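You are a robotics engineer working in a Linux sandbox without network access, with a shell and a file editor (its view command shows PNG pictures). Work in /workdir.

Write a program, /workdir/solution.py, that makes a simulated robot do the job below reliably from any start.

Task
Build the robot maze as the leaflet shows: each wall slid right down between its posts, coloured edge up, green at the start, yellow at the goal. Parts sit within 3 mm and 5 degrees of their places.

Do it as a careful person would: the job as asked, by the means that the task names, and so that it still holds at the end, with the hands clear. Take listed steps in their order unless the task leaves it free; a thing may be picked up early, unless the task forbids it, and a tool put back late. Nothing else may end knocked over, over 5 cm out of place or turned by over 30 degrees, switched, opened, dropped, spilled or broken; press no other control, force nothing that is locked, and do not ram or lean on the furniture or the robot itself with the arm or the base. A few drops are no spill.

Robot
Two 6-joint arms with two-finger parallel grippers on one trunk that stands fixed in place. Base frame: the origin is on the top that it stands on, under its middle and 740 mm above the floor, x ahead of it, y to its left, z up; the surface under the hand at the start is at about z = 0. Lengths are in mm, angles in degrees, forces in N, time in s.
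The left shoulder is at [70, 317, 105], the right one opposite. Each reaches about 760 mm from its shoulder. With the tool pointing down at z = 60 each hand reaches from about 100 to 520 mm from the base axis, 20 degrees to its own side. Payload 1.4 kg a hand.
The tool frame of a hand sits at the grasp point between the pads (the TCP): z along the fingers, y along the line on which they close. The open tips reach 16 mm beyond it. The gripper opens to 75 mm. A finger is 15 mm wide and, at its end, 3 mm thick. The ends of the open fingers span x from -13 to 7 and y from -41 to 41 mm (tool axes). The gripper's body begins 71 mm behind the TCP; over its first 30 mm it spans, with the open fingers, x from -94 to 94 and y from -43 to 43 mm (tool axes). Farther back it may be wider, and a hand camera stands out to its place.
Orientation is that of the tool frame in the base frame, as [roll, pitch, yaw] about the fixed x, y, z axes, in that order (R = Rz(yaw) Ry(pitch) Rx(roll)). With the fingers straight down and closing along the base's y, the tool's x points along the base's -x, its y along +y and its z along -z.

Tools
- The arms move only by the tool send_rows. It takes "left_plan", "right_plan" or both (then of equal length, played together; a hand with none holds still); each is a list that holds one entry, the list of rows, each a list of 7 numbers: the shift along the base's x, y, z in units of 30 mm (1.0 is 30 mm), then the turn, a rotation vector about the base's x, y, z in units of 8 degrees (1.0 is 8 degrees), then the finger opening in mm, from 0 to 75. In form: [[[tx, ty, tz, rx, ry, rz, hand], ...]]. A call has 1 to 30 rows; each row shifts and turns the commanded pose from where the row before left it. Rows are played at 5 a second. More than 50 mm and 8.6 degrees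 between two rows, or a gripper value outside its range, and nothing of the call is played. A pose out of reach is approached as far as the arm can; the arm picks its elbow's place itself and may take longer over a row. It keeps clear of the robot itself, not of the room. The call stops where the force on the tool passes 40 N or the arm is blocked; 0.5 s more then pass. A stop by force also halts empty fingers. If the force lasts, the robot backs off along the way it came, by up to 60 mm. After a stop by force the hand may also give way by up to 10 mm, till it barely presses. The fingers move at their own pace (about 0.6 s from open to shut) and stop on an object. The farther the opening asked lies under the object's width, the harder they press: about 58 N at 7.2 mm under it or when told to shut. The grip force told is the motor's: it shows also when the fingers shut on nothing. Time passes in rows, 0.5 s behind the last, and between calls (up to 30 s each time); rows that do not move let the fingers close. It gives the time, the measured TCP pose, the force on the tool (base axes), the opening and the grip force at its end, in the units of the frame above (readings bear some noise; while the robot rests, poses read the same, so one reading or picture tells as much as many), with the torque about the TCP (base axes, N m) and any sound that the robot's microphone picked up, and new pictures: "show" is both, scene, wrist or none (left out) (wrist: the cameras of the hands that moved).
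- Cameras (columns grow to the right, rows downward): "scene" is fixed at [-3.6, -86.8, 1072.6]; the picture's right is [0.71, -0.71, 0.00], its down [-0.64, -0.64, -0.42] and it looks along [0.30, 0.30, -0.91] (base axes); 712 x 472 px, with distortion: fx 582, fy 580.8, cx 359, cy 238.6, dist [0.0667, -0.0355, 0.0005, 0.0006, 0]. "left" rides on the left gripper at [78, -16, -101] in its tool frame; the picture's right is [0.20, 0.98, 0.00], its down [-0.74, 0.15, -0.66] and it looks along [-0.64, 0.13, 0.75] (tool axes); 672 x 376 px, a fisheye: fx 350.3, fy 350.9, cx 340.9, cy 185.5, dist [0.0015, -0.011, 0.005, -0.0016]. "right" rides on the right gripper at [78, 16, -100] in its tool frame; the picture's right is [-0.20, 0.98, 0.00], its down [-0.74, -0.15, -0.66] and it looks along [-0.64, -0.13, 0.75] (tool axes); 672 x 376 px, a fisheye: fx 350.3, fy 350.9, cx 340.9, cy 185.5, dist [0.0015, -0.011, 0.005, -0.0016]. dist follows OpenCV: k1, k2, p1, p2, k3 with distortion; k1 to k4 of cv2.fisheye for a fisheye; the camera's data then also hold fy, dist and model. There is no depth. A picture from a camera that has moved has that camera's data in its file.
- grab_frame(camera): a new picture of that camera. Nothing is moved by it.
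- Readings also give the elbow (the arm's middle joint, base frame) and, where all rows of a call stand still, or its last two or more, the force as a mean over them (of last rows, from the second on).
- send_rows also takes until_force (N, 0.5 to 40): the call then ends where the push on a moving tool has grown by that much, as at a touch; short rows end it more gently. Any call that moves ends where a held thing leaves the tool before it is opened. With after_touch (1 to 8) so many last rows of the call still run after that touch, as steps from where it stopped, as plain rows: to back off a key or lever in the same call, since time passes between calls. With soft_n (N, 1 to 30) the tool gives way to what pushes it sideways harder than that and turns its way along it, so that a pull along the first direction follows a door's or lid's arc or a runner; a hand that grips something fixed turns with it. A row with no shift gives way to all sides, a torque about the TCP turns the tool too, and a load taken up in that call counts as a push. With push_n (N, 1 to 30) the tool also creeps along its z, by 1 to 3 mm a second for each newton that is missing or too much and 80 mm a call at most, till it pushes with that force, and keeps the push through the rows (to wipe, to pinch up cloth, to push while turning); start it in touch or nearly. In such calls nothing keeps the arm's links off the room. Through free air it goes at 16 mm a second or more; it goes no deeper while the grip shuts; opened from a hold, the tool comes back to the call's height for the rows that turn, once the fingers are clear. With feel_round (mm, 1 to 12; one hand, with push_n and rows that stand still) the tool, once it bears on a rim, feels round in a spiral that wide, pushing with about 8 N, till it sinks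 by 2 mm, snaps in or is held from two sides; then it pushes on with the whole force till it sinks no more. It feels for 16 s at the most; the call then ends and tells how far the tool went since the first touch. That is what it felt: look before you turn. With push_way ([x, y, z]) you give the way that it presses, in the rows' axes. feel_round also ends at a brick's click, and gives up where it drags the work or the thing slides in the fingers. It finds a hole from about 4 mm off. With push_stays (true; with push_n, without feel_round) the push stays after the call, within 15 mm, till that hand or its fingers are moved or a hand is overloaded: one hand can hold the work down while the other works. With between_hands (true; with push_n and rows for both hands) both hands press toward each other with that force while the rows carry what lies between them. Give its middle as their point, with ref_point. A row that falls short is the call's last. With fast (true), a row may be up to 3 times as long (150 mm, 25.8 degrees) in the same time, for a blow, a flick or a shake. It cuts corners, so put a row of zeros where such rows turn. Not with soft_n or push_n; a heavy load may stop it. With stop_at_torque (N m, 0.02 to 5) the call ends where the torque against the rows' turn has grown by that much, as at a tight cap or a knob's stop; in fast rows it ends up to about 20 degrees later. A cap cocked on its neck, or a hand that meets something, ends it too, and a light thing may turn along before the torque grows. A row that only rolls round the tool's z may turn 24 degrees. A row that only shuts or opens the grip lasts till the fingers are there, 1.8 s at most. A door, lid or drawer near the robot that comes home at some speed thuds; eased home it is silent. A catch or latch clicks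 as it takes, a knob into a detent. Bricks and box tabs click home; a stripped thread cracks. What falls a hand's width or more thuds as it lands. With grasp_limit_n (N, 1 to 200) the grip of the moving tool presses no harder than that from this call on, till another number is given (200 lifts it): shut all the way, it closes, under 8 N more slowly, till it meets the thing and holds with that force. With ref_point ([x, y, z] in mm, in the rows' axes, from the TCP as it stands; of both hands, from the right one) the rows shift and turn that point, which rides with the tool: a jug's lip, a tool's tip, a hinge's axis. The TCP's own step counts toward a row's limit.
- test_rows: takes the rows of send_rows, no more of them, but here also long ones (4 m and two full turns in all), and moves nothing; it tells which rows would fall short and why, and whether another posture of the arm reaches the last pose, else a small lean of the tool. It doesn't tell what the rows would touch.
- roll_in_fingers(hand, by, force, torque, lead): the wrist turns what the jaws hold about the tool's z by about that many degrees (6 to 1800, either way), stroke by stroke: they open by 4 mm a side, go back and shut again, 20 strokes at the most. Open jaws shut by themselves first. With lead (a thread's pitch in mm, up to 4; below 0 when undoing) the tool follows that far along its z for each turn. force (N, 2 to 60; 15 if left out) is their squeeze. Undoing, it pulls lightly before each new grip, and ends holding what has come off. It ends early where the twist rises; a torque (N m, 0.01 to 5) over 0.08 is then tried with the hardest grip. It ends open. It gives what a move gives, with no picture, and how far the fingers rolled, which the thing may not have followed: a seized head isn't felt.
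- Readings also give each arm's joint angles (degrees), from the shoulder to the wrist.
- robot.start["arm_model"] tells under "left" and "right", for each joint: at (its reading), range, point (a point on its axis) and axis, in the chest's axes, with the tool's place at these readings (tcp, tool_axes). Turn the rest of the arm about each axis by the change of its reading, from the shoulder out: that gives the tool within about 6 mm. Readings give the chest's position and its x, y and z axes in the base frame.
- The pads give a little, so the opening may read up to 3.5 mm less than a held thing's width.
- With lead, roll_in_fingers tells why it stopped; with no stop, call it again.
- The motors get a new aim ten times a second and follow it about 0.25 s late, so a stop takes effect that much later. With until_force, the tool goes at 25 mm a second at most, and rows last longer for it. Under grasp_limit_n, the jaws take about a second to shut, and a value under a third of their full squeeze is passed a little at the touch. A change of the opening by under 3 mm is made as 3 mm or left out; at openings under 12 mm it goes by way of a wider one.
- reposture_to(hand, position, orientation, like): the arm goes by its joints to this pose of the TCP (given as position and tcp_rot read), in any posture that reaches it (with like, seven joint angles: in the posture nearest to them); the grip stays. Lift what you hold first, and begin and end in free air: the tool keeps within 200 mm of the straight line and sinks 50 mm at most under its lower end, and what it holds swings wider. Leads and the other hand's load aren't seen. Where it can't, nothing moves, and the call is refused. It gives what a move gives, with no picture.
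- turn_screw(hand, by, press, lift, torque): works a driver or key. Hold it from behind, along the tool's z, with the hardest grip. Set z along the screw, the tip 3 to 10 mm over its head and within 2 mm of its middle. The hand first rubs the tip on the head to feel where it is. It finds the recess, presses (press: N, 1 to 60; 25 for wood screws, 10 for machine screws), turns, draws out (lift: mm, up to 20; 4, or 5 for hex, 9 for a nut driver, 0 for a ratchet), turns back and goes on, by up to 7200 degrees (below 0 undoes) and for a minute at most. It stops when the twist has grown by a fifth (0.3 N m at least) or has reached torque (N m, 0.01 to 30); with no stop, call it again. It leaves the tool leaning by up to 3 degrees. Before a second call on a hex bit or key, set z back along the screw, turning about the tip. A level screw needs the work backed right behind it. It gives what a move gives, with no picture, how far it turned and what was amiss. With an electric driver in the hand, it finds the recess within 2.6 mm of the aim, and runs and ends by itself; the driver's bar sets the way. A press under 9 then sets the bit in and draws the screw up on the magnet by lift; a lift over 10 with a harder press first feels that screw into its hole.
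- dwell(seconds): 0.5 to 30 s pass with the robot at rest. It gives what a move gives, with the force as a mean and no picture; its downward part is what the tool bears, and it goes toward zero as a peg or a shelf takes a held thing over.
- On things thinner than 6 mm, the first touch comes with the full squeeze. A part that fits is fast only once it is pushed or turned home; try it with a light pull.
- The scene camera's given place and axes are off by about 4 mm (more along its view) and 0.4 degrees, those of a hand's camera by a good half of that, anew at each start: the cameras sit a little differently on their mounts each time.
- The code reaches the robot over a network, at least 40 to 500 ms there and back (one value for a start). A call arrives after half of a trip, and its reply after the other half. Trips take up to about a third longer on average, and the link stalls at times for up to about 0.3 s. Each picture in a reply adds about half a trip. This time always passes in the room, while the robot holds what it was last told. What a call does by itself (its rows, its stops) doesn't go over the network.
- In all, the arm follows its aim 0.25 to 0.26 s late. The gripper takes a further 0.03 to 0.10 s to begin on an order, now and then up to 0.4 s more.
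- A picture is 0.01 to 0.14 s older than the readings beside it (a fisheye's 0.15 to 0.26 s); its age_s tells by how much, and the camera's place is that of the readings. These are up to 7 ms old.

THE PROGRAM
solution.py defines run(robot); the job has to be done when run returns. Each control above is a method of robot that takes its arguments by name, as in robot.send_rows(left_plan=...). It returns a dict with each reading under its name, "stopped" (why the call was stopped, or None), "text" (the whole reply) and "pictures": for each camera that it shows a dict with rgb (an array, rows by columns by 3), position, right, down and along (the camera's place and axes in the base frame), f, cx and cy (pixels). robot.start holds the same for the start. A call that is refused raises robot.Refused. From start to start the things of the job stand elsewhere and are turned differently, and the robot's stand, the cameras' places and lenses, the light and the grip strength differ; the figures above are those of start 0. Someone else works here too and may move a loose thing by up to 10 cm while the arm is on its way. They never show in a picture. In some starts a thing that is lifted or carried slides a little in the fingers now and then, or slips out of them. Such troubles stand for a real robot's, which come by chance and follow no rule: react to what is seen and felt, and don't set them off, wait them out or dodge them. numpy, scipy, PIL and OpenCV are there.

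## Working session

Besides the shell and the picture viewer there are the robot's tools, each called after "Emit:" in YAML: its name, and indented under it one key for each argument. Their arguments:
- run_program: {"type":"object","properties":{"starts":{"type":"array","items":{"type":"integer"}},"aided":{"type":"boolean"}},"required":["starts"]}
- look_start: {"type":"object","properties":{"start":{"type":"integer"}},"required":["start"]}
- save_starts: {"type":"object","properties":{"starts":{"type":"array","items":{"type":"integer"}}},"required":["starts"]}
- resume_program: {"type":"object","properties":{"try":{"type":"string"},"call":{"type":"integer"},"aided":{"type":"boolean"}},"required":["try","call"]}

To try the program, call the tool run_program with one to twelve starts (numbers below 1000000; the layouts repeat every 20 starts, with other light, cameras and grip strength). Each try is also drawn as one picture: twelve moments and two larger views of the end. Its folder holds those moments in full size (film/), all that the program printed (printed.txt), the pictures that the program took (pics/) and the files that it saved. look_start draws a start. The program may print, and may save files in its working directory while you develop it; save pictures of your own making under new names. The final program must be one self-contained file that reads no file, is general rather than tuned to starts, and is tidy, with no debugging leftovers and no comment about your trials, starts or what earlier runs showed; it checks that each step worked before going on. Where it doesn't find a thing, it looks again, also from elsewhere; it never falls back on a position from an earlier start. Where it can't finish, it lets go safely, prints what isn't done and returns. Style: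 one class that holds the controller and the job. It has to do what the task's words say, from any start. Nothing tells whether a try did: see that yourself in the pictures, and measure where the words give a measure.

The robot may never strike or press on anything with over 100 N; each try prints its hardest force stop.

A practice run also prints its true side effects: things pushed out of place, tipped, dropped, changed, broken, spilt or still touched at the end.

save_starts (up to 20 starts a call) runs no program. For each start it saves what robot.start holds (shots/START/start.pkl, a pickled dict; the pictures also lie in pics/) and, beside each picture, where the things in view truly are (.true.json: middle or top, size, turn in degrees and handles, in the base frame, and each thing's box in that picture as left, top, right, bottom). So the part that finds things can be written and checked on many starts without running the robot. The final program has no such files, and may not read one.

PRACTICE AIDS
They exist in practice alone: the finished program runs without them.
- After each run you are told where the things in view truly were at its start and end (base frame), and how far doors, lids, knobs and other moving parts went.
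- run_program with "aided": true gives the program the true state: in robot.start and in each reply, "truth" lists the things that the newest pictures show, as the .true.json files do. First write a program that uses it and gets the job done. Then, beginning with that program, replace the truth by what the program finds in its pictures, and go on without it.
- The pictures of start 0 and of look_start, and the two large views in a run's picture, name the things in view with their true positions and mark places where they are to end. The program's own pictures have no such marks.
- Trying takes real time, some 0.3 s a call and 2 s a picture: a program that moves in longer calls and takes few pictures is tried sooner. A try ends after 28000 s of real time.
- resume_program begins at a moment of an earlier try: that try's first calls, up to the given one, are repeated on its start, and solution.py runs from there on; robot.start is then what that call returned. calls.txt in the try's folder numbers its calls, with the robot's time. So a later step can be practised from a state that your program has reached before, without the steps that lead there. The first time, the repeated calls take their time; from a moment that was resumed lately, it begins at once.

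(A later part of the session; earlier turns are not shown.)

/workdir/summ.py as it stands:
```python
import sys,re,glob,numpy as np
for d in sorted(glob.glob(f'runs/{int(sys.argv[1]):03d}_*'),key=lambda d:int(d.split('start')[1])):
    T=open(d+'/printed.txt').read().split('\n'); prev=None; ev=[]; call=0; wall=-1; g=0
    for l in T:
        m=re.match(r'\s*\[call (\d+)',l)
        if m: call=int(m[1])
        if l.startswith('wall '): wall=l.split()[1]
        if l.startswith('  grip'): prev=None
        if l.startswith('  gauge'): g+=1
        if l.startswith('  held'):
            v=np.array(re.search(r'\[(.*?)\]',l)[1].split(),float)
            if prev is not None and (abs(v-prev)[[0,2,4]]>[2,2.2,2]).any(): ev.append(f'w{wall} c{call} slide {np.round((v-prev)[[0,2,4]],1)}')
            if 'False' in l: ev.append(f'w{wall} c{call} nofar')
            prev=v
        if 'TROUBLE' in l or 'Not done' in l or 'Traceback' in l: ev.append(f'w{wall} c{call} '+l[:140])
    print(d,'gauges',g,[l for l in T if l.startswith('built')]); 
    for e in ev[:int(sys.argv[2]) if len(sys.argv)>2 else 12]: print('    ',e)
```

```bash
cd /workdir && cat main.py
```

```text
"""Builds the robot maze: takes each wall by its faces and slides it down between its posts.

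Poses are 4 x 4 matrices, lengths in mm, angles in degrees. The world frame is the base frame
as the scene camera gives it; the hand camera measures the hand against the board in that frame.
"""
from collections import namedtuple
from types import SimpleNamespace

import cv2
import numpy as np
from numpy.linalg import inv, norm
from scipy.spatial.transform import Rotation

DARK, LIGHT, TEAL, RED, GREEN, YELLOW, OTHER, HAND = range(8)
TINT = np.array([(.27, .27, .28), (.72, .71, .69), (.30, .58, .57), (.72, .16, .15),
                 (.24, .66, .34), (.95, .78, .12), (.5, .5, .5), (.2, .2, .2)])
NAME = {RED: "red", GREEN: "green", YELLOW: "yellow"}

# The kit. The board's frame lies on the middle of its top, with x up the leaflet's plan and y to its left.
PITCH, BOARD_TOP, RACK_TOP, POST_HEIGHT = 90.0, 12.0, 7.0, 32.0
WALL_HEIGHT = 32.0
START_TILE, GOAL_TILE = np.array([-45.0, 90.0, 0.0]), np.array([45.0, -90.0, 0.0])
# The leaflet's walls in the order of its steps: step, colour, middle and heading on the board.
LEAFLET = [(2, YELLOW, 90, -90, 90), (2, RED, 90, 0, 90), (2, RED, 90, 90, 90),
           (3, RED, 45, 135, 0), (3, GREEN, -45, 135, 0),
           (4, RED, -45, 45, 0), (4, RED, 45, -45, 0),
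           (5, RED, -45, -135, 0),
           (6, RED, -90, 0, 90), (6, RED, -90, -90, 90)]

EDGES = np.array([(0, 1), (1, 2), (2, 3), (3, 0), (4, 5), (5, 6), (6, 7), (7, 4), (0, 4), (1, 5), (2, 6), (3, 7)])
FACES = np.array([(0, 2, 1), (4, 5, 6), (0, 1, 5), (1, 2, 6), (2, 3, 7), (3, 0, 4)])
JOINTS = [0, 1, 3, 4, 5, 6]
DOWN = np.diag([-1.0, 1.0, -1.0, 1.0])

Body = namedtuple("Body", "corners colours")


def frame(x=0.0, y=0.0, z=0.0, rx=0.0, ry=0.0, rz=0.0):
    """The pose with this shift and this rotation vector."""
    pose = np.eye(4)
    pose[:3, :3] = cv2.Rodrigues(np.radians([float(rx), float(ry), float(rz)]))[0]
    pose[:3, 3] = x, y, z
    return pose


def offset(a, b):
    """Shift and rotation vector that take pose b to pose a, in the axes that both are given in."""
    turn = Rotation.from_matrix(a[:3, :3] @ b[:3, :3].T).as_rotvec(degrees=True)
    return np.r_[a[:3, 3] - b[:3, 3], turn]


def nudged(pose, step):
    """The pose after such a shift and turn."""
    out = frame(*(pose[:3, 3] + step[:3]), *step[3:])
    out[:3, :3] = out[:3, :3] @ pose[:3, :3]
    return out


def carry(pose, points):
    return points @ pose[:3, :3].T + pose[:3, 3]


def heading(axis):
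    return np.degrees(np.arctan2(axis[1], axis[0]))


def block(x, y, z, top_x=None, top_y=None):
    """The corners of a box, or of a frustum where its top is given."""
    def ring(xs, ys, height):
        (x0, x1), (y0, y1) = sorted(xs), sorted(ys)
        return [(x0, y0, height), (x1, y0, height), (x1, y1, height), (x0, y1, height)]
    return np.array(ring(x, y, z[0]) + ring(top_x or x, top_y or y, z[1]), float)


def body(parts):
    return Body(np.array([p[0] for p in parts]).reshape(-1, 8, 3), np.array([p[1] for p in parts], int))


def placed(pose, thing):
    return Body(carry(pose, thing.corners), thing.colours)


def joined(things):
    things = [body([])] + list(things)
    return Body(np.concatenate([t.corners for t in things]), np.concatenate([t.colours for t in things]))


def wall_body(colour):
    """A wall about its middle: x along it, z toward the coloured edge."""
    parts = [(block((-38.3, 38.3), (-4, 4), (9.6, 16)), colour),
             (block((-38.3, 38.3), (-4, 4), (-16, 9.6)), LIGHT)]
    parts += [(block((38.3 * s, 42 * s), (-1.55, 1.55), (-16, 16)), LIGHT) for s in (-1, 1)]
    return body(parts)


def post_places():
    return np.array([(i * PITCH, j * PITCH, 0) for i in (-1, 0, 1) for j in (-1.5, -.5, .5, 1.5)])


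def board_body():
    parts = [(block((-120, 120), (-172, 172), (-12, -9)), TEAL),
             (block((-104.8, 104.8), (-149.8, 149.8), (-9, 0)), DARK),
             (block((-30.1, 30.1), (-30.1, 30.1), (0, .1)) + START_TILE, GREEN),
             (block((-30.1, 30.1), (-30.1, 30.1), (0, .1)) + GOAL_TILE, YELLOW)]
    for post in post_places():
        parts.append((block((-2.5, 2.5), (-2.5, 2.5), (0, 31)) + post, LIGHT))
        for a in (-1, 1):
            for b in (-1, 1):
                x, y = (2 * a, 6.1 * a), (2 * b, 6.1 * b)
                parts.append((block(x, y, (0, 30)) + post, LIGHT))
                parts.append((block(x, y, (30, 32.2), (3.5 * a, 5.3 * a), (3.5 * b, 5.3 * b)) + post, LIGHT))
    return body(parts)


def hand_body(opening):
    """What of the gripper may hide things from its camera, in the tool frame, with a margin."""
    inner = max(opening / 2 - 2.5, 0)
    parts = [(block((-62, 20), (s * inner, s * (opening / 2 + 27)), (-62, 18.5),
                    (-11, 10), (s * inner, s * (opening / 2 + 5.5))), HAND) for s in (-1, 1)]
    return body(parts + [(block((-94, 30), (-75, 75), (-95, -55)), HAND)])


def hue_and_light(colours):
    """Colours as their shares of red, green and blue, which shade leaves alone, and their brightness."""
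    total = colours.sum(-1, keepdims=True)
    return np.concatenate([(colours + .03) / (total + .09), total / 3], -1)


def project(picture, points):
    """Pixels of points in the camera's frame."""
    x, y, z = points[..., 0], points[..., 1], points[..., 2]
    k = picture["dist"]
    if picture["model"] == "fisheye":
        r = np.hypot(x, y) + 1e-12
        t = np.arctan2(r, z)
        s = t * (1 + t**2 * (k[0] + t**2 * (k[1] + t**2 * (k[2] + t**2 * k[3])))) / r
        u, v = x * s, y * s
    else:
        x, y = x / z, y / z
        r2 = x * x + y * y
        s = 1 + r2 * (k[0] + r2 * (k[1] + r2 * k[4]))
        u = x * s + 2 * k[2] * x * y + k[3] * (r2 + 2 * x * x)
        v = y * s + k[2] * (r2 + 2 * y * y) + 2 * k[3] * x * y
    return np.stack([picture["f"] * u + picture["cx"], picture["fy"] * v + picture["cy"]], -1)


def rays(picture, pixels):
    """Unit rays of pixels in the camera's frame."""
    x, y = (pixels[..., 0] - picture["cx"]) / picture["f"], (pixels[..., 1] - picture["cy"]) / picture["fy"]
    k = picture["dist"]
    if picture["model"] == "fisheye":
        t = d = np.hypot(x, y) + 1e-12
        for _ in range(3):
            t = d / (1 + t**2 * (k[0] + t**2 * (k[1] + t**2 * (k[2] + t**2 * k[3]))))
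        return np.stack([x * np.sin(t) / d, y * np.sin(t) / d, np.cos(t)], -1)
    a, b = x, y
    for _ in range(5):
        r2 = a * a + b * b
        s = 1 + r2 * (k[0] + r2 * (k[1] + r2 * k[4]))
        a, b = ((x - 2 * k[2] * a * b - k[3] * (r2 + 2 * a * a)) / s,
                (y - k[2] * (r2 + 2 * b * b) - 2 * k[3] * a * b) / s)
    out = np.stack([a, b, np.ones_like(a)], -1)
    return out / norm(out, axis=-1, keepdims=True)


def cast(corners, directions):
    """For each ray from the origin the first solid that it meets (-1: none) and how far off."""
    a, b, c = (corners[:, FACES[:, i]] for i in range(3))
    normal = np.cross(b - a, c - a)
    level = (normal * a).sum(-1)
    middle = corners.mean(1)
    reach = (middle**2).sum(1) - ((corners - middle[:, None])**2).sum(-1).max(1)
    least = np.where(reach > 0, np.sqrt(np.abs(reach)), -np.inf).astype(np.float32)
    i, j = np.nonzero(directions.astype(np.float32) @ middle.T.astype(np.float32) > least)
    slope = np.einsum("kfc,kc->kf", normal[j], directions[i]) + 1e-15
    t = level[j] / slope
    enter, leave = np.where(slope < 0, t, -np.inf).max(1), np.where(slope > 0, t, np.inf).min(1)
    keep = np.nonzero((enter < leave) & (enter > 0))[0]
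    keep = keep[np.argsort(-enter[keep])]
    solid, depth = np.full(len(directions), -1), np.full(len(directions), np.inf)
    solid[i[keep]], depth[i[keep]] = j[keep], enter[keep]
    return solid, depth


class MazeBuilder:
    TRAVEL = 105.0
    GRIP_RISE = 14.0
    LEAD_IN = np.array([1.5, 2.0, 3.0, -3.0, 1.5, 1.8])

    def __init__(self, robot):
        self.robot = robot
        self.reply = robot.start
        model = robot.start["arm_model"]["left"]
        chest = np.eye(4)
        chest[:3, :3], chest[:3, 3] = np.array(robot.start["chest axes"]).T, robot.start["chest position"]
        self.home_joints = np.array(model["at"])[JOINTS]
        self.limits = np.array(model["range"])[JOINTS] + [2.5, -2.5]
        self.pivots = carry(chest, np.array(model["point"])[JOINTS])
        axes = np.array(model["axis"])[JOINTS] @ chest[:3, :3].T
        self.axes = axes / norm(axes, axis=1, keepdims=True)
        tool = frame(*model["tcp"])
        tool[:3, :3] = Rotation.from_matrix(np.array(model["tool_axes"]).T).as_matrix()
        self.home_tool = chest @ tool
        self.aim = self.read_tool()
        self.mount = inv(self.aim) @ self.camera_pose(robot.start["pictures"]["left"])
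        self.grip = 75.0
        self.sightings = []
        self.weights = None
        self.board = None
        self.board_shape = board_body()
        self.loose = []
        self.built = {}
        self.held = None
        self.pad_side = 0.0

    # ------------------------------------------------------------------ the arm

    def read_tool(self):
        pose = frame(*self.reply["left_position"])
        pose[:3, :3] = Rotation.from_euler("xyz", self.reply["left_tcp_rot"], degrees=True).as_matrix()
        return pose

    def forward(self, joints):
        """The tool's pose at these joint angles, and how it moves with each of them."""
        pose, pivots, axes = np.eye(4), [], []
        for pivot, axis, angle in zip(self.pivots, self.axes, joints - self.home_joints):
            pivots.append(carry(pose, pivot))
            axes.append(pose[:3, :3] @ axis)
            turn = frame(0, 0, 0, *(axis * angle))
            turn[:3, 3] = pivot - turn[:3, :3] @ pivot
            pose = pose @ turn
        pose, axes = pose @ self.home_tool, np.array(axes)
        return pose, np.r_[np.radians(np.cross(axes, pose[:3, 3] - np.array(pivots))).T, axes.T]

    def inverse(self, pose):
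        """Joint angles within their limits that come nearest to the pose."""
        wrist = carry(pose, np.array([-45.0, 0, -130])) - self.pivots[0]
        swing = heading(wrist) * self.axes[0][2]
        roll = heading(-pose[:3, 0]) - heading(wrist)
        joints = np.clip([swing, 15, 100, 65, 90, (roll + 180) % 360 - 180], *self.limits.T)
        scale = np.array([1, 1, 1, 2, 2, 2])
        for _ in range(30):
            now, jacobian = self.forward(joints)
            error, jacobian = offset(pose, now) * scale, jacobian * scale[:, None]
            free = np.ones(6, bool)
            for _ in range(2):
                part = jacobian * free
                step = np.linalg.solve(part.T @ part + .01 * np.eye(6), part.T @ error)
                free &= ~((joints <= self.limits[:, 0]) & (step < 0) | (joints >= self.limits[:, 1]) & (step > 0))
            joints = np.clip(joints + step / max(1, np.abs(step).max() / 20), *self.limits.T)
            if np.abs(step).max() < 2e-3:
                break
        return joints

    def error_terms(self, joints):
        """How joint offsets, the camera's mount, the world's place and sag each put the hand off its reading."""
        pose, jacobian = self.forward(joints)
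        mount = np.kron(np.eye(2), pose[:3, :3]) * [2, 2, 3, .4, .4, .4]
        world = np.eye(6) * [10, 10, 3, .3, .3, .6]
        world[:3, 3:] = np.radians(np.cross(world[3:, 3:], pose[:3, 3] - self.board[:3, 3])).T
        sag = (jacobian * jacobian[2] / 5)[:, 1:4]
        return np.c_[2 * jacobian, mount, world, sag], pose[:3, 3]

    @staticmethod
    def kernel(a, b):
        near = np.exp(-.5 * (norm(a[1] - b[1]) / 150)**2)
        return a[0] @ b[0].T + near * np.diag([1, 1, 1, .6, .6, .3])**2

    def learn(self, read, true):
        """Adds a sighting to the Gaussian process that tells the hand's true pose from its reading."""
        terms = self.error_terms(self.inverse(read))
        self.sightings = self.sightings[-39:] + [(terms, offset(true, read))]
        gram = np.block([[self.kernel(a, b) for b, _ in self.sightings] for a, _ in self.sightings])
        noise = np.tile([.5, .5, .4, .15, .15, .15], len(self.sightings))**2
        seen = np.concatenate([s for _, s in self.sightings])
        self.weights = np.linalg.solve(gram + np.diag(noise), seen).reshape(-1, 6)

    def misreading(self, read):
        if not self.sightings:
            return np.zeros(6)
        terms = self.error_terms(self.inverse(read))
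        return sum(self.kernel(terms, s) @ w for (s, _), w in zip(self.sightings, self.weights))

    def as_read(self, true):
        """What the arm reads when the hand truly is at this pose."""
        read = true
        for _ in range(2):
            read = nudged(true, -self.misreading(read))
        return read

    def hand(self):
        read = self.read_tool()
        return nudged(read, self.misreading(read))

    def line(self, start, end, pace=35.0):
        """Poses from start to end, a row apart; the wrist turns by way of the middle of its range."""
        yaws = [heading(-p[:3, 0]) for p in (start, end)]
        first, last = (frame(rz=-yaw)[:3, :3] @ p[:3, :3] for yaw, p in zip(yaws, (start, end)))
        lean = Rotation.from_matrix(last @ first.T).as_rotvec(degrees=True)
        shift = end[:3, 3] - start[:3, 3]
        count = int(max(1, np.ceil(norm(shift) / pace), np.ceil((abs(yaws[1] - yaws[0]) + norm(lean)) / 8)))
        poses = []
        for s in np.arange(1, count + 1) / count:
            pose = frame(*(start[:3, 3] + s * shift), rz=yaws[0] + s * (yaws[1] - yaws[0]))
            pose[:3, :3] = pose[:3, :3] @ frame(0, 0, 0, *(s * lean))[:3, :3] @ first
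            poses.append(pose)
        return poses

    def play(self, poses, grip=None, show="none", **options):
        """Sends the hand through these poses; a stop raises an error."""
        self.grip = self.grip if grip is None else float(grip)
        for first in range(0, len(poses), 30):
            rows, aim = [], self.aim
            for pose in poses[first:first + 30]:
                rows.append([*map(float, offset(pose, aim) / [30, 30, 30, 8, 8, 8]), self.grip])
                aim = pose
            last = first + 30 >= len(poses)
            self.reply = self.robot.send_rows(left_plan=[rows], show=show if last else "none", **options)
            self.aim = aim
            if self.reply["stopped"]:
                self.aim = self.read_tool()
                raise RuntimeError(self.reply["stopped"])

    def rise(self, by, **options):
        self.play(self.line(self.aim, nudged(self.aim, np.r_[0, 0, by, 0, 0, 0]), 9), **options)

    def route(self, end):
        """Poses to `end` that pass over everything on the mat."""
        if norm(end[:2, 3] - self.aim[:2, 3]) < 25 and norm(offset(end, self.aim)[3:]) < 12:
            return self.line(self.aim, end, 15)
        ups = [nudged(p, np.r_[0, 0, max(0, self.TRAVEL - p[2, 3]), 0, 0, 0]) for p in (self.aim, end)]
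        poses = self.line(self.aim, ups[0], 20) + self.line(*ups) + self.line(ups[1], end, 20)
< truncated lines 334-524 >
...]
        if self.held and self.held is not but and len(view.gripper.colours):
            things.append(placed(inv(self.mount) @ self.held.pose, wall_body(self.held.colour)))
        return joined(things)

    def backdrop(self, view, but=None):
        return joined([placed(inv(view.pose) @ self.board, self.board_shape), self.walls_in(view, but)])

    def locate(self, view):
        """Corrects a hand view's pose by the board and learns from it; tells whether that worked."""
        prior = inv(view.pose) @ self.board
        spread = (4, 4, 4, 2, 2, 2) if self.sightings else (30, 30, 15, 6, 6, 6)
        starts = [prior]
        if not self.sightings:
            starts += [inv(view.pose) @ self.board_between(*pair) for pair in self.tile_pairs(view)]
        best = None
        for start in starts[::-1]:
            for search, reaches in ((10, (6, 3, 2)), (24, (14, 10, 6, 3, 2))):
                fit = self.align(view, self.board_shape, prior, spread, self.walls_in(view), reaches, search, start)
                best = fit if best is None or fit.share > best.share else best
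                if best.share > .8:
                    break
        self.note("locate", view, best)
        if best.share > .7 and best.count > 60:
            view.pose, view.located = self.board @ inv(best.pose), True
            self.learn(view.read, view.pose @ inv(self.mount))
        return view.located

    def spot_walls(self, view):
        """The walls that stand in full sight off their places."""
        found = []
        for colour in NAME:
            for pixels in self.patches(view, colour):
                cap = self.footprint(view, pixels, RACK_TOP + WALL_HEIGHT - 2)
                if not (55 < cap.length < 100 and cap.width < 24 and norm(cap.middle - self.board[:3, 3]) < 450):
                    continue
                if any(norm(cap.middle[:2] - w.pose[:2, 3]) < 15 for w in self.built.values()):
                    continue
                pose = frame(*cap.middle[:2], RACK_TOP + WALL_HEIGHT / 2, rz=cap.heading)
                close = norm(view.pose[:3, 3] - cap.middle) < 400
                board = placed(inv(view.pose) @ self.board, self.board_shape)
                fit = self.align(view, wall_body(colour), inv(view.pose) @ pose,
                                 (10, 10, 3 if close else .1, .3, .3, 10), board, (6, 3, 2) if close else (3, 2, 2), spacing=3.0)
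                self.note("spot", view, fit)
                if fit.share > .6:
                    found.append(SimpleNamespace(colour=colour, pose=view.pose @ fit.pose))
        return found

    def update_loose(self, view):
        """Notes the walls that a view shows; returns them."""
        seen = self.spot_walls(view)
        self.loose = seen + [w for w in self.loose if all(norm(w.pose[:2, 3] - s.pose[:2, 3]) > 14 for s in seen)]
        return seen

    def check_held(self, view):
        """Measures by its two ends how the wall sits in the fingers; gives that pose, or None."""
        wall, backdrop = self.held, self.backdrop(view, self.held)
        prior = inv(self.mount) @ wall.pose
        sleeve = body([(block((inv(wall.pose)[0, 3] - 13, 33), (-9, 9), (-17, 17)), HAND)])

        def fitted(start, spread, reaches, search=0):
            bare = SimpleNamespace(**{**vars(view), "gripper": placed(start, sleeve)})
            fit = self.align(bare, wall_body(wall.colour), prior, spread, backdrop, reaches, search, start, 2.0)
            fit.whole = fit.count > 0 and np.sum(fit.good & (carry(inv(fit.pose), fit.line.points)[:, 0] > 38)) >= 2
            fit.merit = fit.share + .25 * fit.whole
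            return fit

        best = fitted(prior, (2, 1, 3, .4, 1.5, .5), (5, 3, 2))
        if not best.whole or best.share < .8:
            slid = (10, 1, 10, .4, 10, .5)
            rough = max((fitted(prior @ frame(ry=tilt), slid, (8, 5, 3), 30) for tilt in (0, -10, 10)), key=lambda f: f.share).pose
            sight = inv(prior)[:3, :3] @ carry(rough, np.array([-38.3, 0, 16])) * [1, 0, 1]
            fits = [fitted(rough @ frame(*(depth * sight / norm(sight))), slid, (5, 3, 2)) for depth in range(-6, 13, 3)]
            best = max([best, *fits], key=lambda f: f.merit - .003 * norm(offset(f.pose, prior)))
        self.note("held", view, best)
        print("  held", np.round(offset(self.mount @ best.pose, DOWN), 2), round(best.share, 2), best.count, best.whole, np.round(best.doubt, 2), round(getattr(best, "bleed", 0), 2))
        if best.share < .6:
            return None
        if best.doubt[2] < 1 or norm(best.pose[:3, 3] - prior[:3, 3]) > 2.5:
            wall.pose = self.mount @ best.pose
        return self.mount @ best.pose

    def note(self, *args):
        pass

    # ------------------------------------------------------------------ the job

    def facing(self, pose, hand_on_wall):
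        """The wall's pose or its half turn, whichever lets the wrist stay nearer the middle of its range."""
        def strain(option):
            hand = option @ hand_on_wall
            joints = self.inverse(hand)
            return abs(joints[5]) + 10 * norm(offset(self.forward(joints)[0], hand))
        return min((pose, pose @ frame(rz=180)), key=strain)

    def survey(self):
        view = self.view("scene")
        self.board = self.find_board(view)
        if self.board is None:
            raise RuntimeError("the board was not found")
        self.update_loose(view)
        print("board", np.round(offset(self.board, np.eye(4)), 1))
        for w in self.loose:
            print("  wall", NAME[w.colour], np.round(offset(w.pose, np.eye(4)), 1))
        for place in ((-50, 0, 130, 0, 0, 0), (-20, 60, 100, 0, 0, 0), (-20, -60, 100, 0, 0, -45)):
            self.settle(self.as_read(self.board @ frame(*place) @ DOWN), 30)
            view = self.view("left")
            print("located", self.locate(view), np.round(offset(view.pose @ inv(self.mount), view.read), 2))

    def find(self, colour, slot):
        """The loose wall of this colour that is nearest to its place; looks round if none is known of."""
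        for x, y, turn in [(None,) * 3, (-40, 220, 45), (-40, -220, -45), (-50, 0, 0), (70, 220, 30), (70, -220, -30)]:
            if x is not None:
                self.settle(self.as_read(self.board @ frame(x, y, 125, rz=turn) @ DOWN), 60)
                for camera in ("left", "scene"):
                    self.update_loose(self.view(camera))
            options = [w for w in self.loose if w.colour == colour]
            if options:
                return min(options, key=lambda w: norm(w.pose[:3, 3] - slot[:3, 3]))
        raise RuntimeError(f"no {NAME[colour]} wall was found")

    def room_beside(self, wall):
        """How far from a wall's middle plane the nearest thing stands, where the fingers go down."""
        points = [carry(self.board, post_places() + [x, y, 0]) for x in (-6, 6) for y in (-6, 6)]
        rim = np.array([(x, y, 0) for x in np.linspace(-42, 42, 15) for y in (-4, 4)])
        points += [carry(w.pose, rim) for w in [*self.loose, *self.built.values()] if w is not wall]
        points = carry(inv(wall.pose), np.concatenate(points))
        return np.abs(points[np.abs(points[:, 0]) < 24, 1]).min(initial=100)

    def refit(self, view, wall):
        """Measures a standing wall anew in a hand view; tells whether it is still there."""
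        fit = self.align(view, wall_body(wall.colour), inv(view.pose) @ wall.pose, (4, 4, 3, .4, .4, 3),
                         self.backdrop(view, wall), (6, 3, 2), 10, spacing=3.0)
        self.note("refit", view, fit)
        print("  refit", np.round(offset(view.pose @ fit.pose, np.eye(4)), 1), round(fit.share, 2), fit.count, np.round(fit.doubt, 2))
        if fit.share > .6:
            wall.pose = view.pose @ fit.pose
        return fit.share > .6

    def pick(self, wall):
        """Takes a standing wall by the middle of its faces and lifts it."""
        on_wall = frame(z=self.GRIP_RISE) @ DOWN @ frame(y=-self.pad_side)
        self.settle(self.as_read(self.facing(wall.pose, on_wall) @ frame(x=-10, z=55) @ on_wall), 34)
        view = self.view("left")
        self.loose = [w for w in self.loose if w is not wall]
        seen = [w for w in self.update_loose(view) if w.colour == wall.colour and norm(w.pose[:2, 3] - wall.pose[:2, 3]) < 20]
        if not seen:
            self.update_loose(self.view("scene"))
            raise RuntimeError("the wall is no longer there")
        wall = seen[0]
        wall.pose = self.facing(wall.pose, on_wall)
        opening = np.clip(2 * (self.room_beside(wall) - 11), 16, 26)
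        print("  pick", NAME[wall.colour], np.round(offset(wall.pose, np.eye(4)), 1), "room", self.room_beside(wall))
        error = offset(wall.pose @ frame(z=26) @ on_wall, view.pose @ inv(self.mount))
        for _ in range(5):
            self.settle(nudged(self.aim, error), opening)
            view = self.view("left")
            if not self.refit(view, wall):
                raise RuntimeError("the wall is no longer there")
            error = offset(wall.pose @ frame(z=26) @ on_wall, view.pose @ inv(self.mount))
            print("  error", np.round(error, 2))
            along, across, _ = np.abs(error[:3] @ wall.pose[:3, :3])
            if along < 2.5 and across < (opening - 8) / 9 and norm(error[3:]) < 1.5:
                break
        read = self.read_tool()
        down = nudged(read, offset(self.as_read(wall.pose @ on_wall), self.as_read(view.pose @ inv(self.mount))))
        self.play(self.line(self.aim, down, 6) + [down])
        short = self.read_tool()[2, 3] - down[2, 3]
        print("  down", np.round(offset(self.read_tool(), down), 2))
        if short > 6:
            raise RuntimeError("the fingers did not get down beside the wall")
        if short > 2:
            self.rise(-short)
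        self.play([self.aim] * 4, 0, "wrist")
        print("  grip", self.reply["left_opening"], self.reply["left_gripper_force"])
        if not self.holding():
            raise RuntimeError("the fingers did not close on the wall")
        self.loose = [w for w in self.loose if w is not wall]
        self.held = SimpleNamespace(colour=wall.colour, pose=inv(self.hand()) @ wall.pose)
        print("  expect", np.round(offset(self.held.pose, DOWN), 2))
        self.held.pose = frame(self.held.pose[0, 3], self.pad_side, self.held.pose[2, 3]) @ DOWN
        self.rise(45, show="wrist")
        self.check_held(self.view("left"))

    def holding(self):
        return self.grip == 0 and 5.5 < self.reply["left_opening"] < 9

    def gauge(self, slot):
        """The hand's true pose, and where the lower corners of the held wall are in the frame of its slot."""
        view = self.view("left")
        if not self.holding():
            raise RuntimeError("the wall has left the fingers")
        held = self.check_held(view) if self.locate(view) else None
        if held is None:
            raise RuntimeError("the board or the held wall could not be made out")
        hand = view.pose @ inv(self.mount)
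        pose = inv(slot) @ hand @ held
        corners = np.array([(-42, 0, -16), (42, 0, -16)])
        print("  gauge", np.round(offset(pose, np.eye(4)), 2), self.reply["left_force"])
        return hand, carry(pose, corners) - corners, norm(offset(pose, np.eye(4))[3:])

    def insert(self, slot):
        """Lines the held wall up over its posts and slides it down to the board."""
        slot = self.facing(slot, inv(self.held.pose))
        target = self.as_read(slot @ frame(z=POST_HEIGHT + 18) @ inv(self.held.pose))
        for attempt in range(10):
            self.settle(target)
            hand, miss, lean = self.gauge(slot)
            if attempt and np.abs(miss[:, :2]).max() < min(.6 + .15 * attempt, 1.5) and lean < 1.2:
                break
            target = nudged(self.aim, offset(slot @ frame(z=POST_HEIGHT + 5) @ inv(self.held.pose), hand))
        else:
            raise RuntimeError("the wall could not be lined up")
        down = nudged(self.aim, offset(self.as_read(slot @ inv(self.held.pose)), self.as_read(hand)))
        way = self.line(self.aim, down, 3.5)
        self.play(way[:-6] + [way[-7]], show="wrist")
        _, miss, _ = self.gauge(slot)
        if miss[:, 2].max() > POST_HEIGHT - 3.5 or np.abs(miss[:, :2]).max() > 2:
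            raise RuntimeError("the wall did not enter its grooves")
        self.play(way[-6:])
        for _ in range(3):
            self.play([nudged(self.aim, np.r_[0, 0, -6, 0, 0, 0])] * 2, show="wrist")
            _, miss, _ = self.gauge(slot)
            if miss[:, 2].mean() < 1.5:
                break
        self.play([down] * 2)
        self.play([down] * 2, 22)
        wall, self.held = SimpleNamespace(colour=self.held.colour, pose=slot), None
        self.rise(45, show="wrist")
        return wall

    def in_place(self, view, wall):
        """Whether a view shows a wall seated in its slot."""
        fit = self.align(view, wall_body(wall.colour), inv(view.pose) @ wall.pose, (1, 2, 5, 1, 3, 2),
                         self.backdrop(view, wall), (5, 3, 2), spacing=3.0)
        miss = offset(inv(wall.pose) @ view.pose @ fit.pose, np.eye(4))
        print("  in place", np.round(miss, 2), round(fit.share, 2), fit.count, np.round(fit.doubt, 2))
        return fit.share > .6 and norm(miss[:3]) < 2.5 and norm(miss[3:]) < 4

    def withdraw(self):
        """Lifts the hand clear after a mishap; it keeps a wall that it still holds."""
        if not (self.held and self.holding()):
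            self.held = None
            self.play([self.aim] * 2, max(self.reply["left_opening"] + 6, 20))
        self.rise(np.clip(self.TRAVEL - self.aim[2, 3], 0, 70))

    def build(self, index):
        _, colour, x, y, turn = LEAFLET[index]
        slot = self.board @ frame(x, y, WALL_HEIGHT / 2, rz=turn)
        for _ in range(4):
            try:
                if self.held is None:
                    self.pick(self.find(colour, slot))
                wall = self.built[index] = self.insert(slot)
                view = self.view("left")
                if not (self.locate(view) and self.in_place(view, wall)):
                    print("TROUBLE not verified")
                return
            except RuntimeError as trouble:
                print("TROUBLE", trouble)
                self.view("scene")
                self.view("left")
                self.withdraw()

    def run(self):
        try:
            self.survey()
            for index in range(len(LEAFLET)):
                print("wall", index, "t", self.reply["time"])
                self.build(index)
                if index not in self.built:
                    break
            self.play(self.route(self.as_read(self.board @ frame(-140, 260, 115, rz=30) @ DOWN)))
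        except RuntimeError as reason:
            print("Not done:", reason)
        print("built", sorted(self.built))


def run(robot):
    MazeBuilder(robot).run()
```

```bash
cd /workdir && source env.sh && python summ.py 8; cat devtail.py; cat env.sh mk.sh; ls runs
```

```text
runs/008_start13 gauges 47 ['built [0, 1, 2, 3, 4, 5, 6, 7, 8, 9]']
runs/008_start14 gauges 58 ['built [0, 1, 2, 3, 4, 5, 6, 7, 8, 9]']
     w0 c10 slide [-0.6  4.5 -2.3]
     w5 c84 slide [ 0.5 -0.5  2.1]
     w5 c84 TROUBLE the wall did not enter its grooves
runs/008_start15 gauges 47 ['built [0, 1, 2, 3, 4, 5, 6, 7, 8, 9]']
     w0 c10 slide [-1.9  2.5 -1.4]
     w6 c96 nofar
     w7 c112 slide [-0.1 -2.8 -2.3]
     w7 c112 nofar
runs/008_start16 gauges 51 ['built [0, 1, 2, 3, 4, 5, 6, 7, 8, 9]']
     w9 c139 TROUBLE the fingers did not close on the wall
runs/008_start17 gauges 53 ['built [0, 1, 2, 3, 4, 5, 6, 7, 8, 9]']
     w2 c46 slide [ 0.4 -0.7  6.2]
     w2 c51 TROUBLE not verified
runs/008_start18 gauges 49 ['built [0, 1, 2, 3, 4, 5, 6, 7, 8, 9]']
runs/008_start19 gauges 60 ['built [0, 1, 2, 3, 4, 5, 6, 7, 8, 9]']
     w0 c14 TROUBLE the wall did not enter its grooves
runs/008_start20 gauges 44 ['built [0, 1, 2, 3, 4, 5, 6, 7, 8, 9]']
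runs/008_start21 gauges 49 ['built [0, 1, 2, 3, 4, 5, 6, 7, 8, 9]']
runs/008_start23 gauges 51 ['built [0, 1, 2, 3, 4, 5, 6, 7, 8, 9]']
runs/008_start25 gauges 46 ['built [0, 1, 2, 3, 4, 5, 6, 7, 8, 9]']
runs/008_start30 gauges 46 ['built [0, 1, 2, 3, 4, 5, 6, 7, 8, 9]']


# ---- development wrapper
import pickle as _pk, time as _tm
np.set_printoptions(suppress=True, linewidth=200)
_big = np.ones(30_000_000, np.uint8); del _big
class _Proxy:
    def __init__(self, robot):
        self._r = robot; self.start = robot.start; self.Refused = robot.Refused
        self._f = open('log.pkl', 'wb'); self._n = 0
        self._save('start', {}, robot.start)
    def _save(self, name, kw, r):
        r = dict(r)
        r['pictures'] = {c: {**p, 'rgb': cv2.imencode('.png', p['rgb'])[1].tobytes()} for c, p in (r.get('pictures') or {}).items()}
        _pk.dump((name, kw, r), self._f); self._f.flush()
    def __getattr__(self, name):
        def call(**kw):
            r = getattr(self._r, name)(**kw)
            if name != 'test_rows':
                self._n += 1
            self._save(name, kw, r)
            if r.get('pictures') or r.get('stopped'):
                print(f'   [call {self._n} {name} t={r.get("time")}]')
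            return r
        return call
_run = run
def run(robot):
    t = _tm.time(); c = _tm.process_time()
    _run(_Proxy(robot))
    print(' '*2600)
    print('real', round(_tm.time() - t), 'cpu', round(_tm.process_time() - c))
export MALLOC_TRIM_THRESHOLD_=1000000000 MALLOC_MMAP_THRESHOLD_=1000000000 OMP_NUM_THREADS=1 OPENBLAS_NUM_THREADS=1
cat /workdir/main.py /workdir/devtail.py > /workdir/solution.py
002_start16
003_start1
004_start1
005_start1
006_start0
006_start2
006_start3
006_start4
007_start10
007_start11
007_start12
007_start5
007_start6
007_start7
007_start8
007_start9
008_start13
008_start14
008_start15
008_start16
008_start17
008_start18
008_start19
008_start20
008_start21
008_start23
008_start25
008_start30
```

```bash
cd /workdir && sed -n 325,530p main.py
```

```text
        self.play(self.line(self.aim, nudged(self.aim, np.r_[0, 0, by, 0, 0, 0]), 9), **options)

    def route(self, end):
        """Poses to `end` that pass over everything on the mat."""
        if norm(end[:2, 3] - self.aim[:2, 3]) < 25 and norm(offset(end, self.aim)[3:]) < 12:
            return self.line(self.aim, end, 15)
        ups = [nudged(p, np.r_[0, 0, max(0, self.TRAVEL - p[2, 3]), 0, 0, 0]) for p in (self.aim, end)]
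        poses = self.line(self.aim, ups[0], 20) + self.line(*ups) + self.line(ups[1], end, 20)
        return [self.forward(self.inverse(p))[0] for p in poses[:-1]] + [end]

    def settle(self, target, grip=None):
        """Comes down to a reading with every joint turning its usual way, so that friction leaves the same lag
        each time; from then on, moves count from where the hand came to rest."""
        joints = self.inverse(target)
        lead = [self.forward(np.clip(joints - s * self.LEAD_IN, *(self.limits + [-2, 2]).T))[0]
                for s in (1, 1, .7, .45, .25, .1, 0, 0, 0)]
        self.play(self.route(lead[0]) + lead[1:], grip, "wrist")
        self.aim = self.read_tool()

    # ------------------------------------------------------------------ seeing

    @staticmethod
    def camera_pose(picture):
        pose = frame(*picture["position"])
        axes = np.stack([picture["right"], picture["down"], picture["along"]], 1)
        pose[:3, :3] = Rotation.from_matrix(axes).as_matrix()
        return pose

    def view(self, camera):
        """The newest picture of a camera with its colour cast taken out, and where the camera is thought to be."""
        if camera not in (self.reply.get("pictures") or {}):
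            self.reply = {**self.reply, **self.robot.grab_frame(camera=camera)}
        picture = self.reply["pictures"][camera]
        image = picture["rgb"].astype(np.float32) / 255
        some = image[::5, ::5].reshape(-1, 3) + .01
        cast_ = np.ones(3, np.float32)
        for limit in (1.6, 1.3, 1.15):
            even = some / cast_
            grey = some[(even.max(1) < limit * even.min(1)) & (some.max(1) < .97) & (some.min(1) > .08)]
            if len(grey) > 100:
                cast_ = np.median(grey / grey.mean(1, keepdims=True), axis=0)
        view = SimpleNamespace(picture=picture, image=image / cast_, layers=hue_and_light(image / cast_), pose=self.camera_pose(picture),
                               gripper=body([]), located=False)
        if camera == "left":
            view.read = view.pose @ inv(self.mount)
            view.pose = nudged(view.read, self.misreading(view.read)) @ self.mount
            view.gripper = placed(inv(self.mount) @ frame(y=self.pad_side), hand_body(self.reply["left_opening"]))
        return view

    @staticmethod
    def outline(view, thing, others, spacing):
        """Points on the visible edges of a body in the camera's frame, with the colours on their two sides."""
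        picture, corners = view.picture, thing.corners
        scene = joined([thing, others, view.gripper])
        colours = np.r_[scene.colours, OTHER]
        solid = np.repeat(np.arange(len(corners)), 12)
        a, b = corners[:, EDGES[:, 0]].reshape(-1, 3), corners[:, EDGES[:, 1]].reshape(-1, 3)
        length = picture["f"] * norm(a / norm(a, axis=1)[:, None] - b / norm(b, axis=1)[:, None], axis=1)
        count = np.where((length > 3) & (thing.colours[solid] != TEAL), np.maximum(1, length // spacing), 0).astype(int)
        edge = np.repeat(np.arange(len(a)), count)
        share = (np.arange(len(edge)) - np.repeat(np.cumsum(count) - count, count) + .5) / count[edge]
        points = a[edge] + share[:, None] * (b - a)[edge]
        pixels = project(picture, points)
        inside = (points[:, 2] > 10) & (pixels > 3).all(1) & (pixels < np.array(view.image.shape[1::-1]) - 4).all(1)
        edge, points, pixels = edge[inside], points[inside], pixels[inside]
        normals = (project(picture, points + 1e-3 * (b - a)[edge]) - pixels)[:, ::-1] * [-1, 1]
        normals /= norm(normals, axis=1, keepdims=True) + 1e-12
        (left, near), (right, far) = (cast(scene.corners, rays(picture, pixels + s * normals)) for s in (-.15, .15))
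        sides = colours[np.stack([left, right], 1)]
        low, high = sides.min(1), sides.max(1)
        keep = (((left == solid[edge]) ^ (right == solid[edge])) & (np.minimum(near, far) > norm(points, axis=1) - 4)
                & (low != high) & ((high < OTHER) | (high == OTHER) & (low >= RED)))
        points, pixels, normals, sides = points[keep], pixels[keep], normals[keep], sides[keep]
        keep = np.ones(len(points), bool)
        for side, s in enumerate((-2.2, 2.2)):
            keep &= colours[cast(scene.corners, rays(picture, pixels + s * normals))[0]] == sides[:, side]
        step = np.diff(hue_and_light(TINT)[sides[keep]], axis=1)[:, 0]
        mix = step * np.where(sides[keep].max(1, keepdims=True) >= TEAL, [1, 1, 1, 0], [0, 0, 0, 1])
        return SimpleNamespace(points=points[keep], pixels=pixels[keep], normals=normals[keep], sides=sides[keep],
                               mix=(mix / (mix * step).sum(1, keepdims=True)).astype(np.float32))

    @staticmethod
    def sample(view, line, pixels):
        """How far the picture has gone over from an edge's first colour to its second, at pixels (edge, n, 2)."""
        pixels = pixels.astype(np.float32)
        colour = cv2.remap(view.layers, pixels[..., 0], pixels[..., 1], cv2.INTER_LINEAR, borderMode=cv2.BORDER_REPLICATE)
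        return np.einsum("enc,ec->en", colour, line.mix)

    def best_shift(self, view, line, reach):
        """The shift in the picture at which most of an outline's edges show."""
        steps = np.arange(-reach, reach + .1, 2.0)
        shifts = np.stack(np.meshgrid(steps, steps), -1).reshape(-1, 2)
        rise = sum(s * self.sample(view, line, (line.pixels + 2 * s * line.normals)[:, None] + shifts) for s in (-1, 1))
        score = np.clip(rise, -.2, .5).mean(0) - .03 * (norm(shifts, axis=1) / reach)**2
        return shifts[score.argmax()]

    def find_edges(self, view, line, pixels, reach):
        """Where each edge shows along its normal within reach of these pixels, and how clearly (0 to 1)."""
        steps = np.arange(-reach - 2, reach + 2.1, .5)
        across = pixels[:, None] + steps[:, None] * line.normals[:, None]
        along = (line.normals[:, ::-1] * [1, -1])[:, None]
        profile = sum(self.sample(view, line, across + s * along) for s in (-1.2, 0, 1.2)) / 3
        rise = (profile[:, 4:] + profile[:, 3:-1] - profile[:, 1:-3] - profile[:, :-4]) / 2
        before, here, after, steps = rise[:, :-2], rise[:, 1:-1], rise[:, 2:], steps[3:-3]
        score = np.where((here >= before) & (here > after) & (here > .09),
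                         np.minimum(here, .35) * np.exp(-.5 * (steps / (reach + 1))**2), 0)
        best = np.arange(len(score)), score.argmax(1)
        bend = np.minimum(before[best] - 2 * here[best] + after[best], -1e-6)
        found = score[best] > 0
        at = np.where(found, steps[best[1]] + .25 * (before[best] - after[best]) / bend, 0)
        ends = (pixels[:, None] + (at[:, None] + [-1.5, 1.5])[..., None] * line.normals[:, None]).astype(np.float32)
        first, second = cv2.remap(view.layers, ends[..., 0], ends[..., 1], cv2.INTER_LINEAR)[..., 3].T + .03
        at = at + 1.2 * (line.mix[:, 3] == 0) * (second - first) / (second + first)
        return pixels + at[:, None] * line.normals, found * np.minimum(here[best] / .3, 1)

    def align(self, view, thing, prior, spread, others, reaches=(6, 3, 2), search=0, start=None, spacing=4.0):
        """Fits a body's outline to the picture. Poses are in the camera's frame; `spread` tells how far the body
        may be off `prior` along and about its own axes."""
        pose = prior if start is None else start
        stiffness, bleed = np.diag(1 / np.r_[spread, .6]**2), 0.0
        fit = SimpleNamespace(pose=pose, share=0.0, count=0, doubt=np.array(spread, float), line=None)
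        for stage, reach in enumerate(reaches):
            line = self.outline(view, placed(pose, thing), others, spacing)
            if len(line.points) < 8:
                return fit
            shift = self.best_shift(view, line, search) if search and not stage else 0
            target, clear = self.find_edges(view, line, line.pixels + shift, reach)
            own = carry(inv(pose), line.points)
            outward = (line.sides >= RED) * (line.sides <= YELLOW) @ [1.0, -1.0]
            for turn in range(5):
                points = carry(pose, own)
                pixels = project(view.picture, points)
                miss = ((target - pixels) * line.normals).sum(1) - bleed * outward
                slope = np.stack([((project(view.picture, points + .01 * axis) - pixels) * line.normals).sum(1) * 100
                                  for axis in pose[:3, :3].T], 1)
                jacobian = np.c_[slope, np.radians(np.cross(own, slope)), outward]
                rest = miss if turn else miss - line.normals @ (shift * np.ones(2))
                weight = clear / (1 + (rest / (reach / 3 if turn else reach))**2)
                normal = jacobian.T @ (jacobian * weight[:, None]) + stiffness
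                drift = np.r_[offset(inv(prior) @ pose, np.eye(4)), bleed]
                step = np.linalg.solve(normal, jacobian.T @ (weight * miss) - stiffness @ drift)
                pose, bleed = pose @ frame(*step[:6]), bleed + step[6]
        good = (clear > 0) & (np.abs(miss) < 1.2)
        return SimpleNamespace(pose=pose, share=good.mean(), count=int(good.sum()), line=line, good=good, miss=miss,
                               doubt=np.sqrt(np.diag(inv(normal)))[:6], bleed=bleed)

    @staticmethod
    def patches(view, colour):
        """The pixels of each patch of one of the kit's colours."""
        r, g, b = np.moveaxis(cv2.GaussianBlur(view.image, (0, 0), .6), -1, 0)
        if colour == RED:
            mask = (r > 1.7 * g) & (r > 1.6 * b) & (r - g > .12)
        elif colour == GREEN:
            mask = (g > 1.35 * r) & (g > 1.3 * b) & (g - b > .08)
        else:
            mask = (g > 2 * b) & (r > .95 * g) & (r < 1.5 * g) & (g - b > .2)
        count, labels, stats, _ = cv2.connectedComponentsWithStats(mask.astype(np.uint8), connectivity=4)
        found = []
        for i in range(1, count):
            x, y, w, h, area = stats[i]
            if area >= 25:
                found.append(np.argwhere(labels[y:y + h, x:x + w] == i)[:, ::-1] + [float(x), float(y)])
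        return found

    @staticmethod
    def footprint(view, pixels, height):
        """Middle, heading, length and width of a patch, taken to lie level at this height."""
        way = rays(view.picture, pixels) @ view.pose[:3, :3].T
        points = (view.pose[:3, 3] + way * ((height - view.pose[2, 3]) / np.minimum(way[:, 2], -.05))[:, None])[:, :2]
        (x, y), (length, width), angle = cv2.minAreaRect(points.astype(np.float32))
        if width > length:
            length, width, angle = width, length, angle + 90
        return SimpleNamespace(middle=np.array([x, y, height]), heading=angle, length=length, width=width, pixels=pixels)

    def tile_pairs(self, view):
        """Green and yellow squares that lie as far apart as the board's start and goal."""
        squares = [[f for f in (self.footprint(view, p, BOARD_TOP) for p in self.patches(view, colour))
                    if 35 < f.width and f.length < 90] for colour in (GREEN, YELLOW)]
        return [(s, g) for s in squares[0] for g in squares[1]
                if abs(norm(s.middle - g.middle) - norm(START_TILE - GOAL_TILE)) < 35]

    def board_between(self, start, goal):
        turn = heading(goal.middle - start.middle) - heading(GOAL_TILE - START_TILE)
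        return frame(*((start.middle + goal.middle) / 2), rz=turn)

    def find_board(self, view):
        """The board's pose from a view whose camera pose is taken as true, or None."""
        best = None
        for pair in self.tile_pairs(view):
            fit = self.align(view, self.board_shape, inv(view.pose) @ self.board_between(*pair),
                             (20, 20, .01, .01, .01, 10), body([]), (6, 4, 2))
            if fit.share > .5 and (best is None or fit.count > best.count):
                best = fit
        return best and view.pose @ best.pose

    def walls_in(self, view, but=None):
        """All walls that are known of, in the camera's frame."""
        walls = [*self.loose, *self.built.values()]
        things = [placed(inv(view.pose) @ w.pose, wall_body(w.colour)) for w in walls if w is not but]
        if self.held and self.held is not but and len(view.gripper.colours):
            things.append(placed(inv(self.mount) @ self.held.pose, wall_body(self.held.colour)))
        return joined(things)

    def backdrop(self, view, but=None):
        return joined([placed(inv(view.pose) @ self.board, self.board_shape), self.walls_in(view, but)])
```

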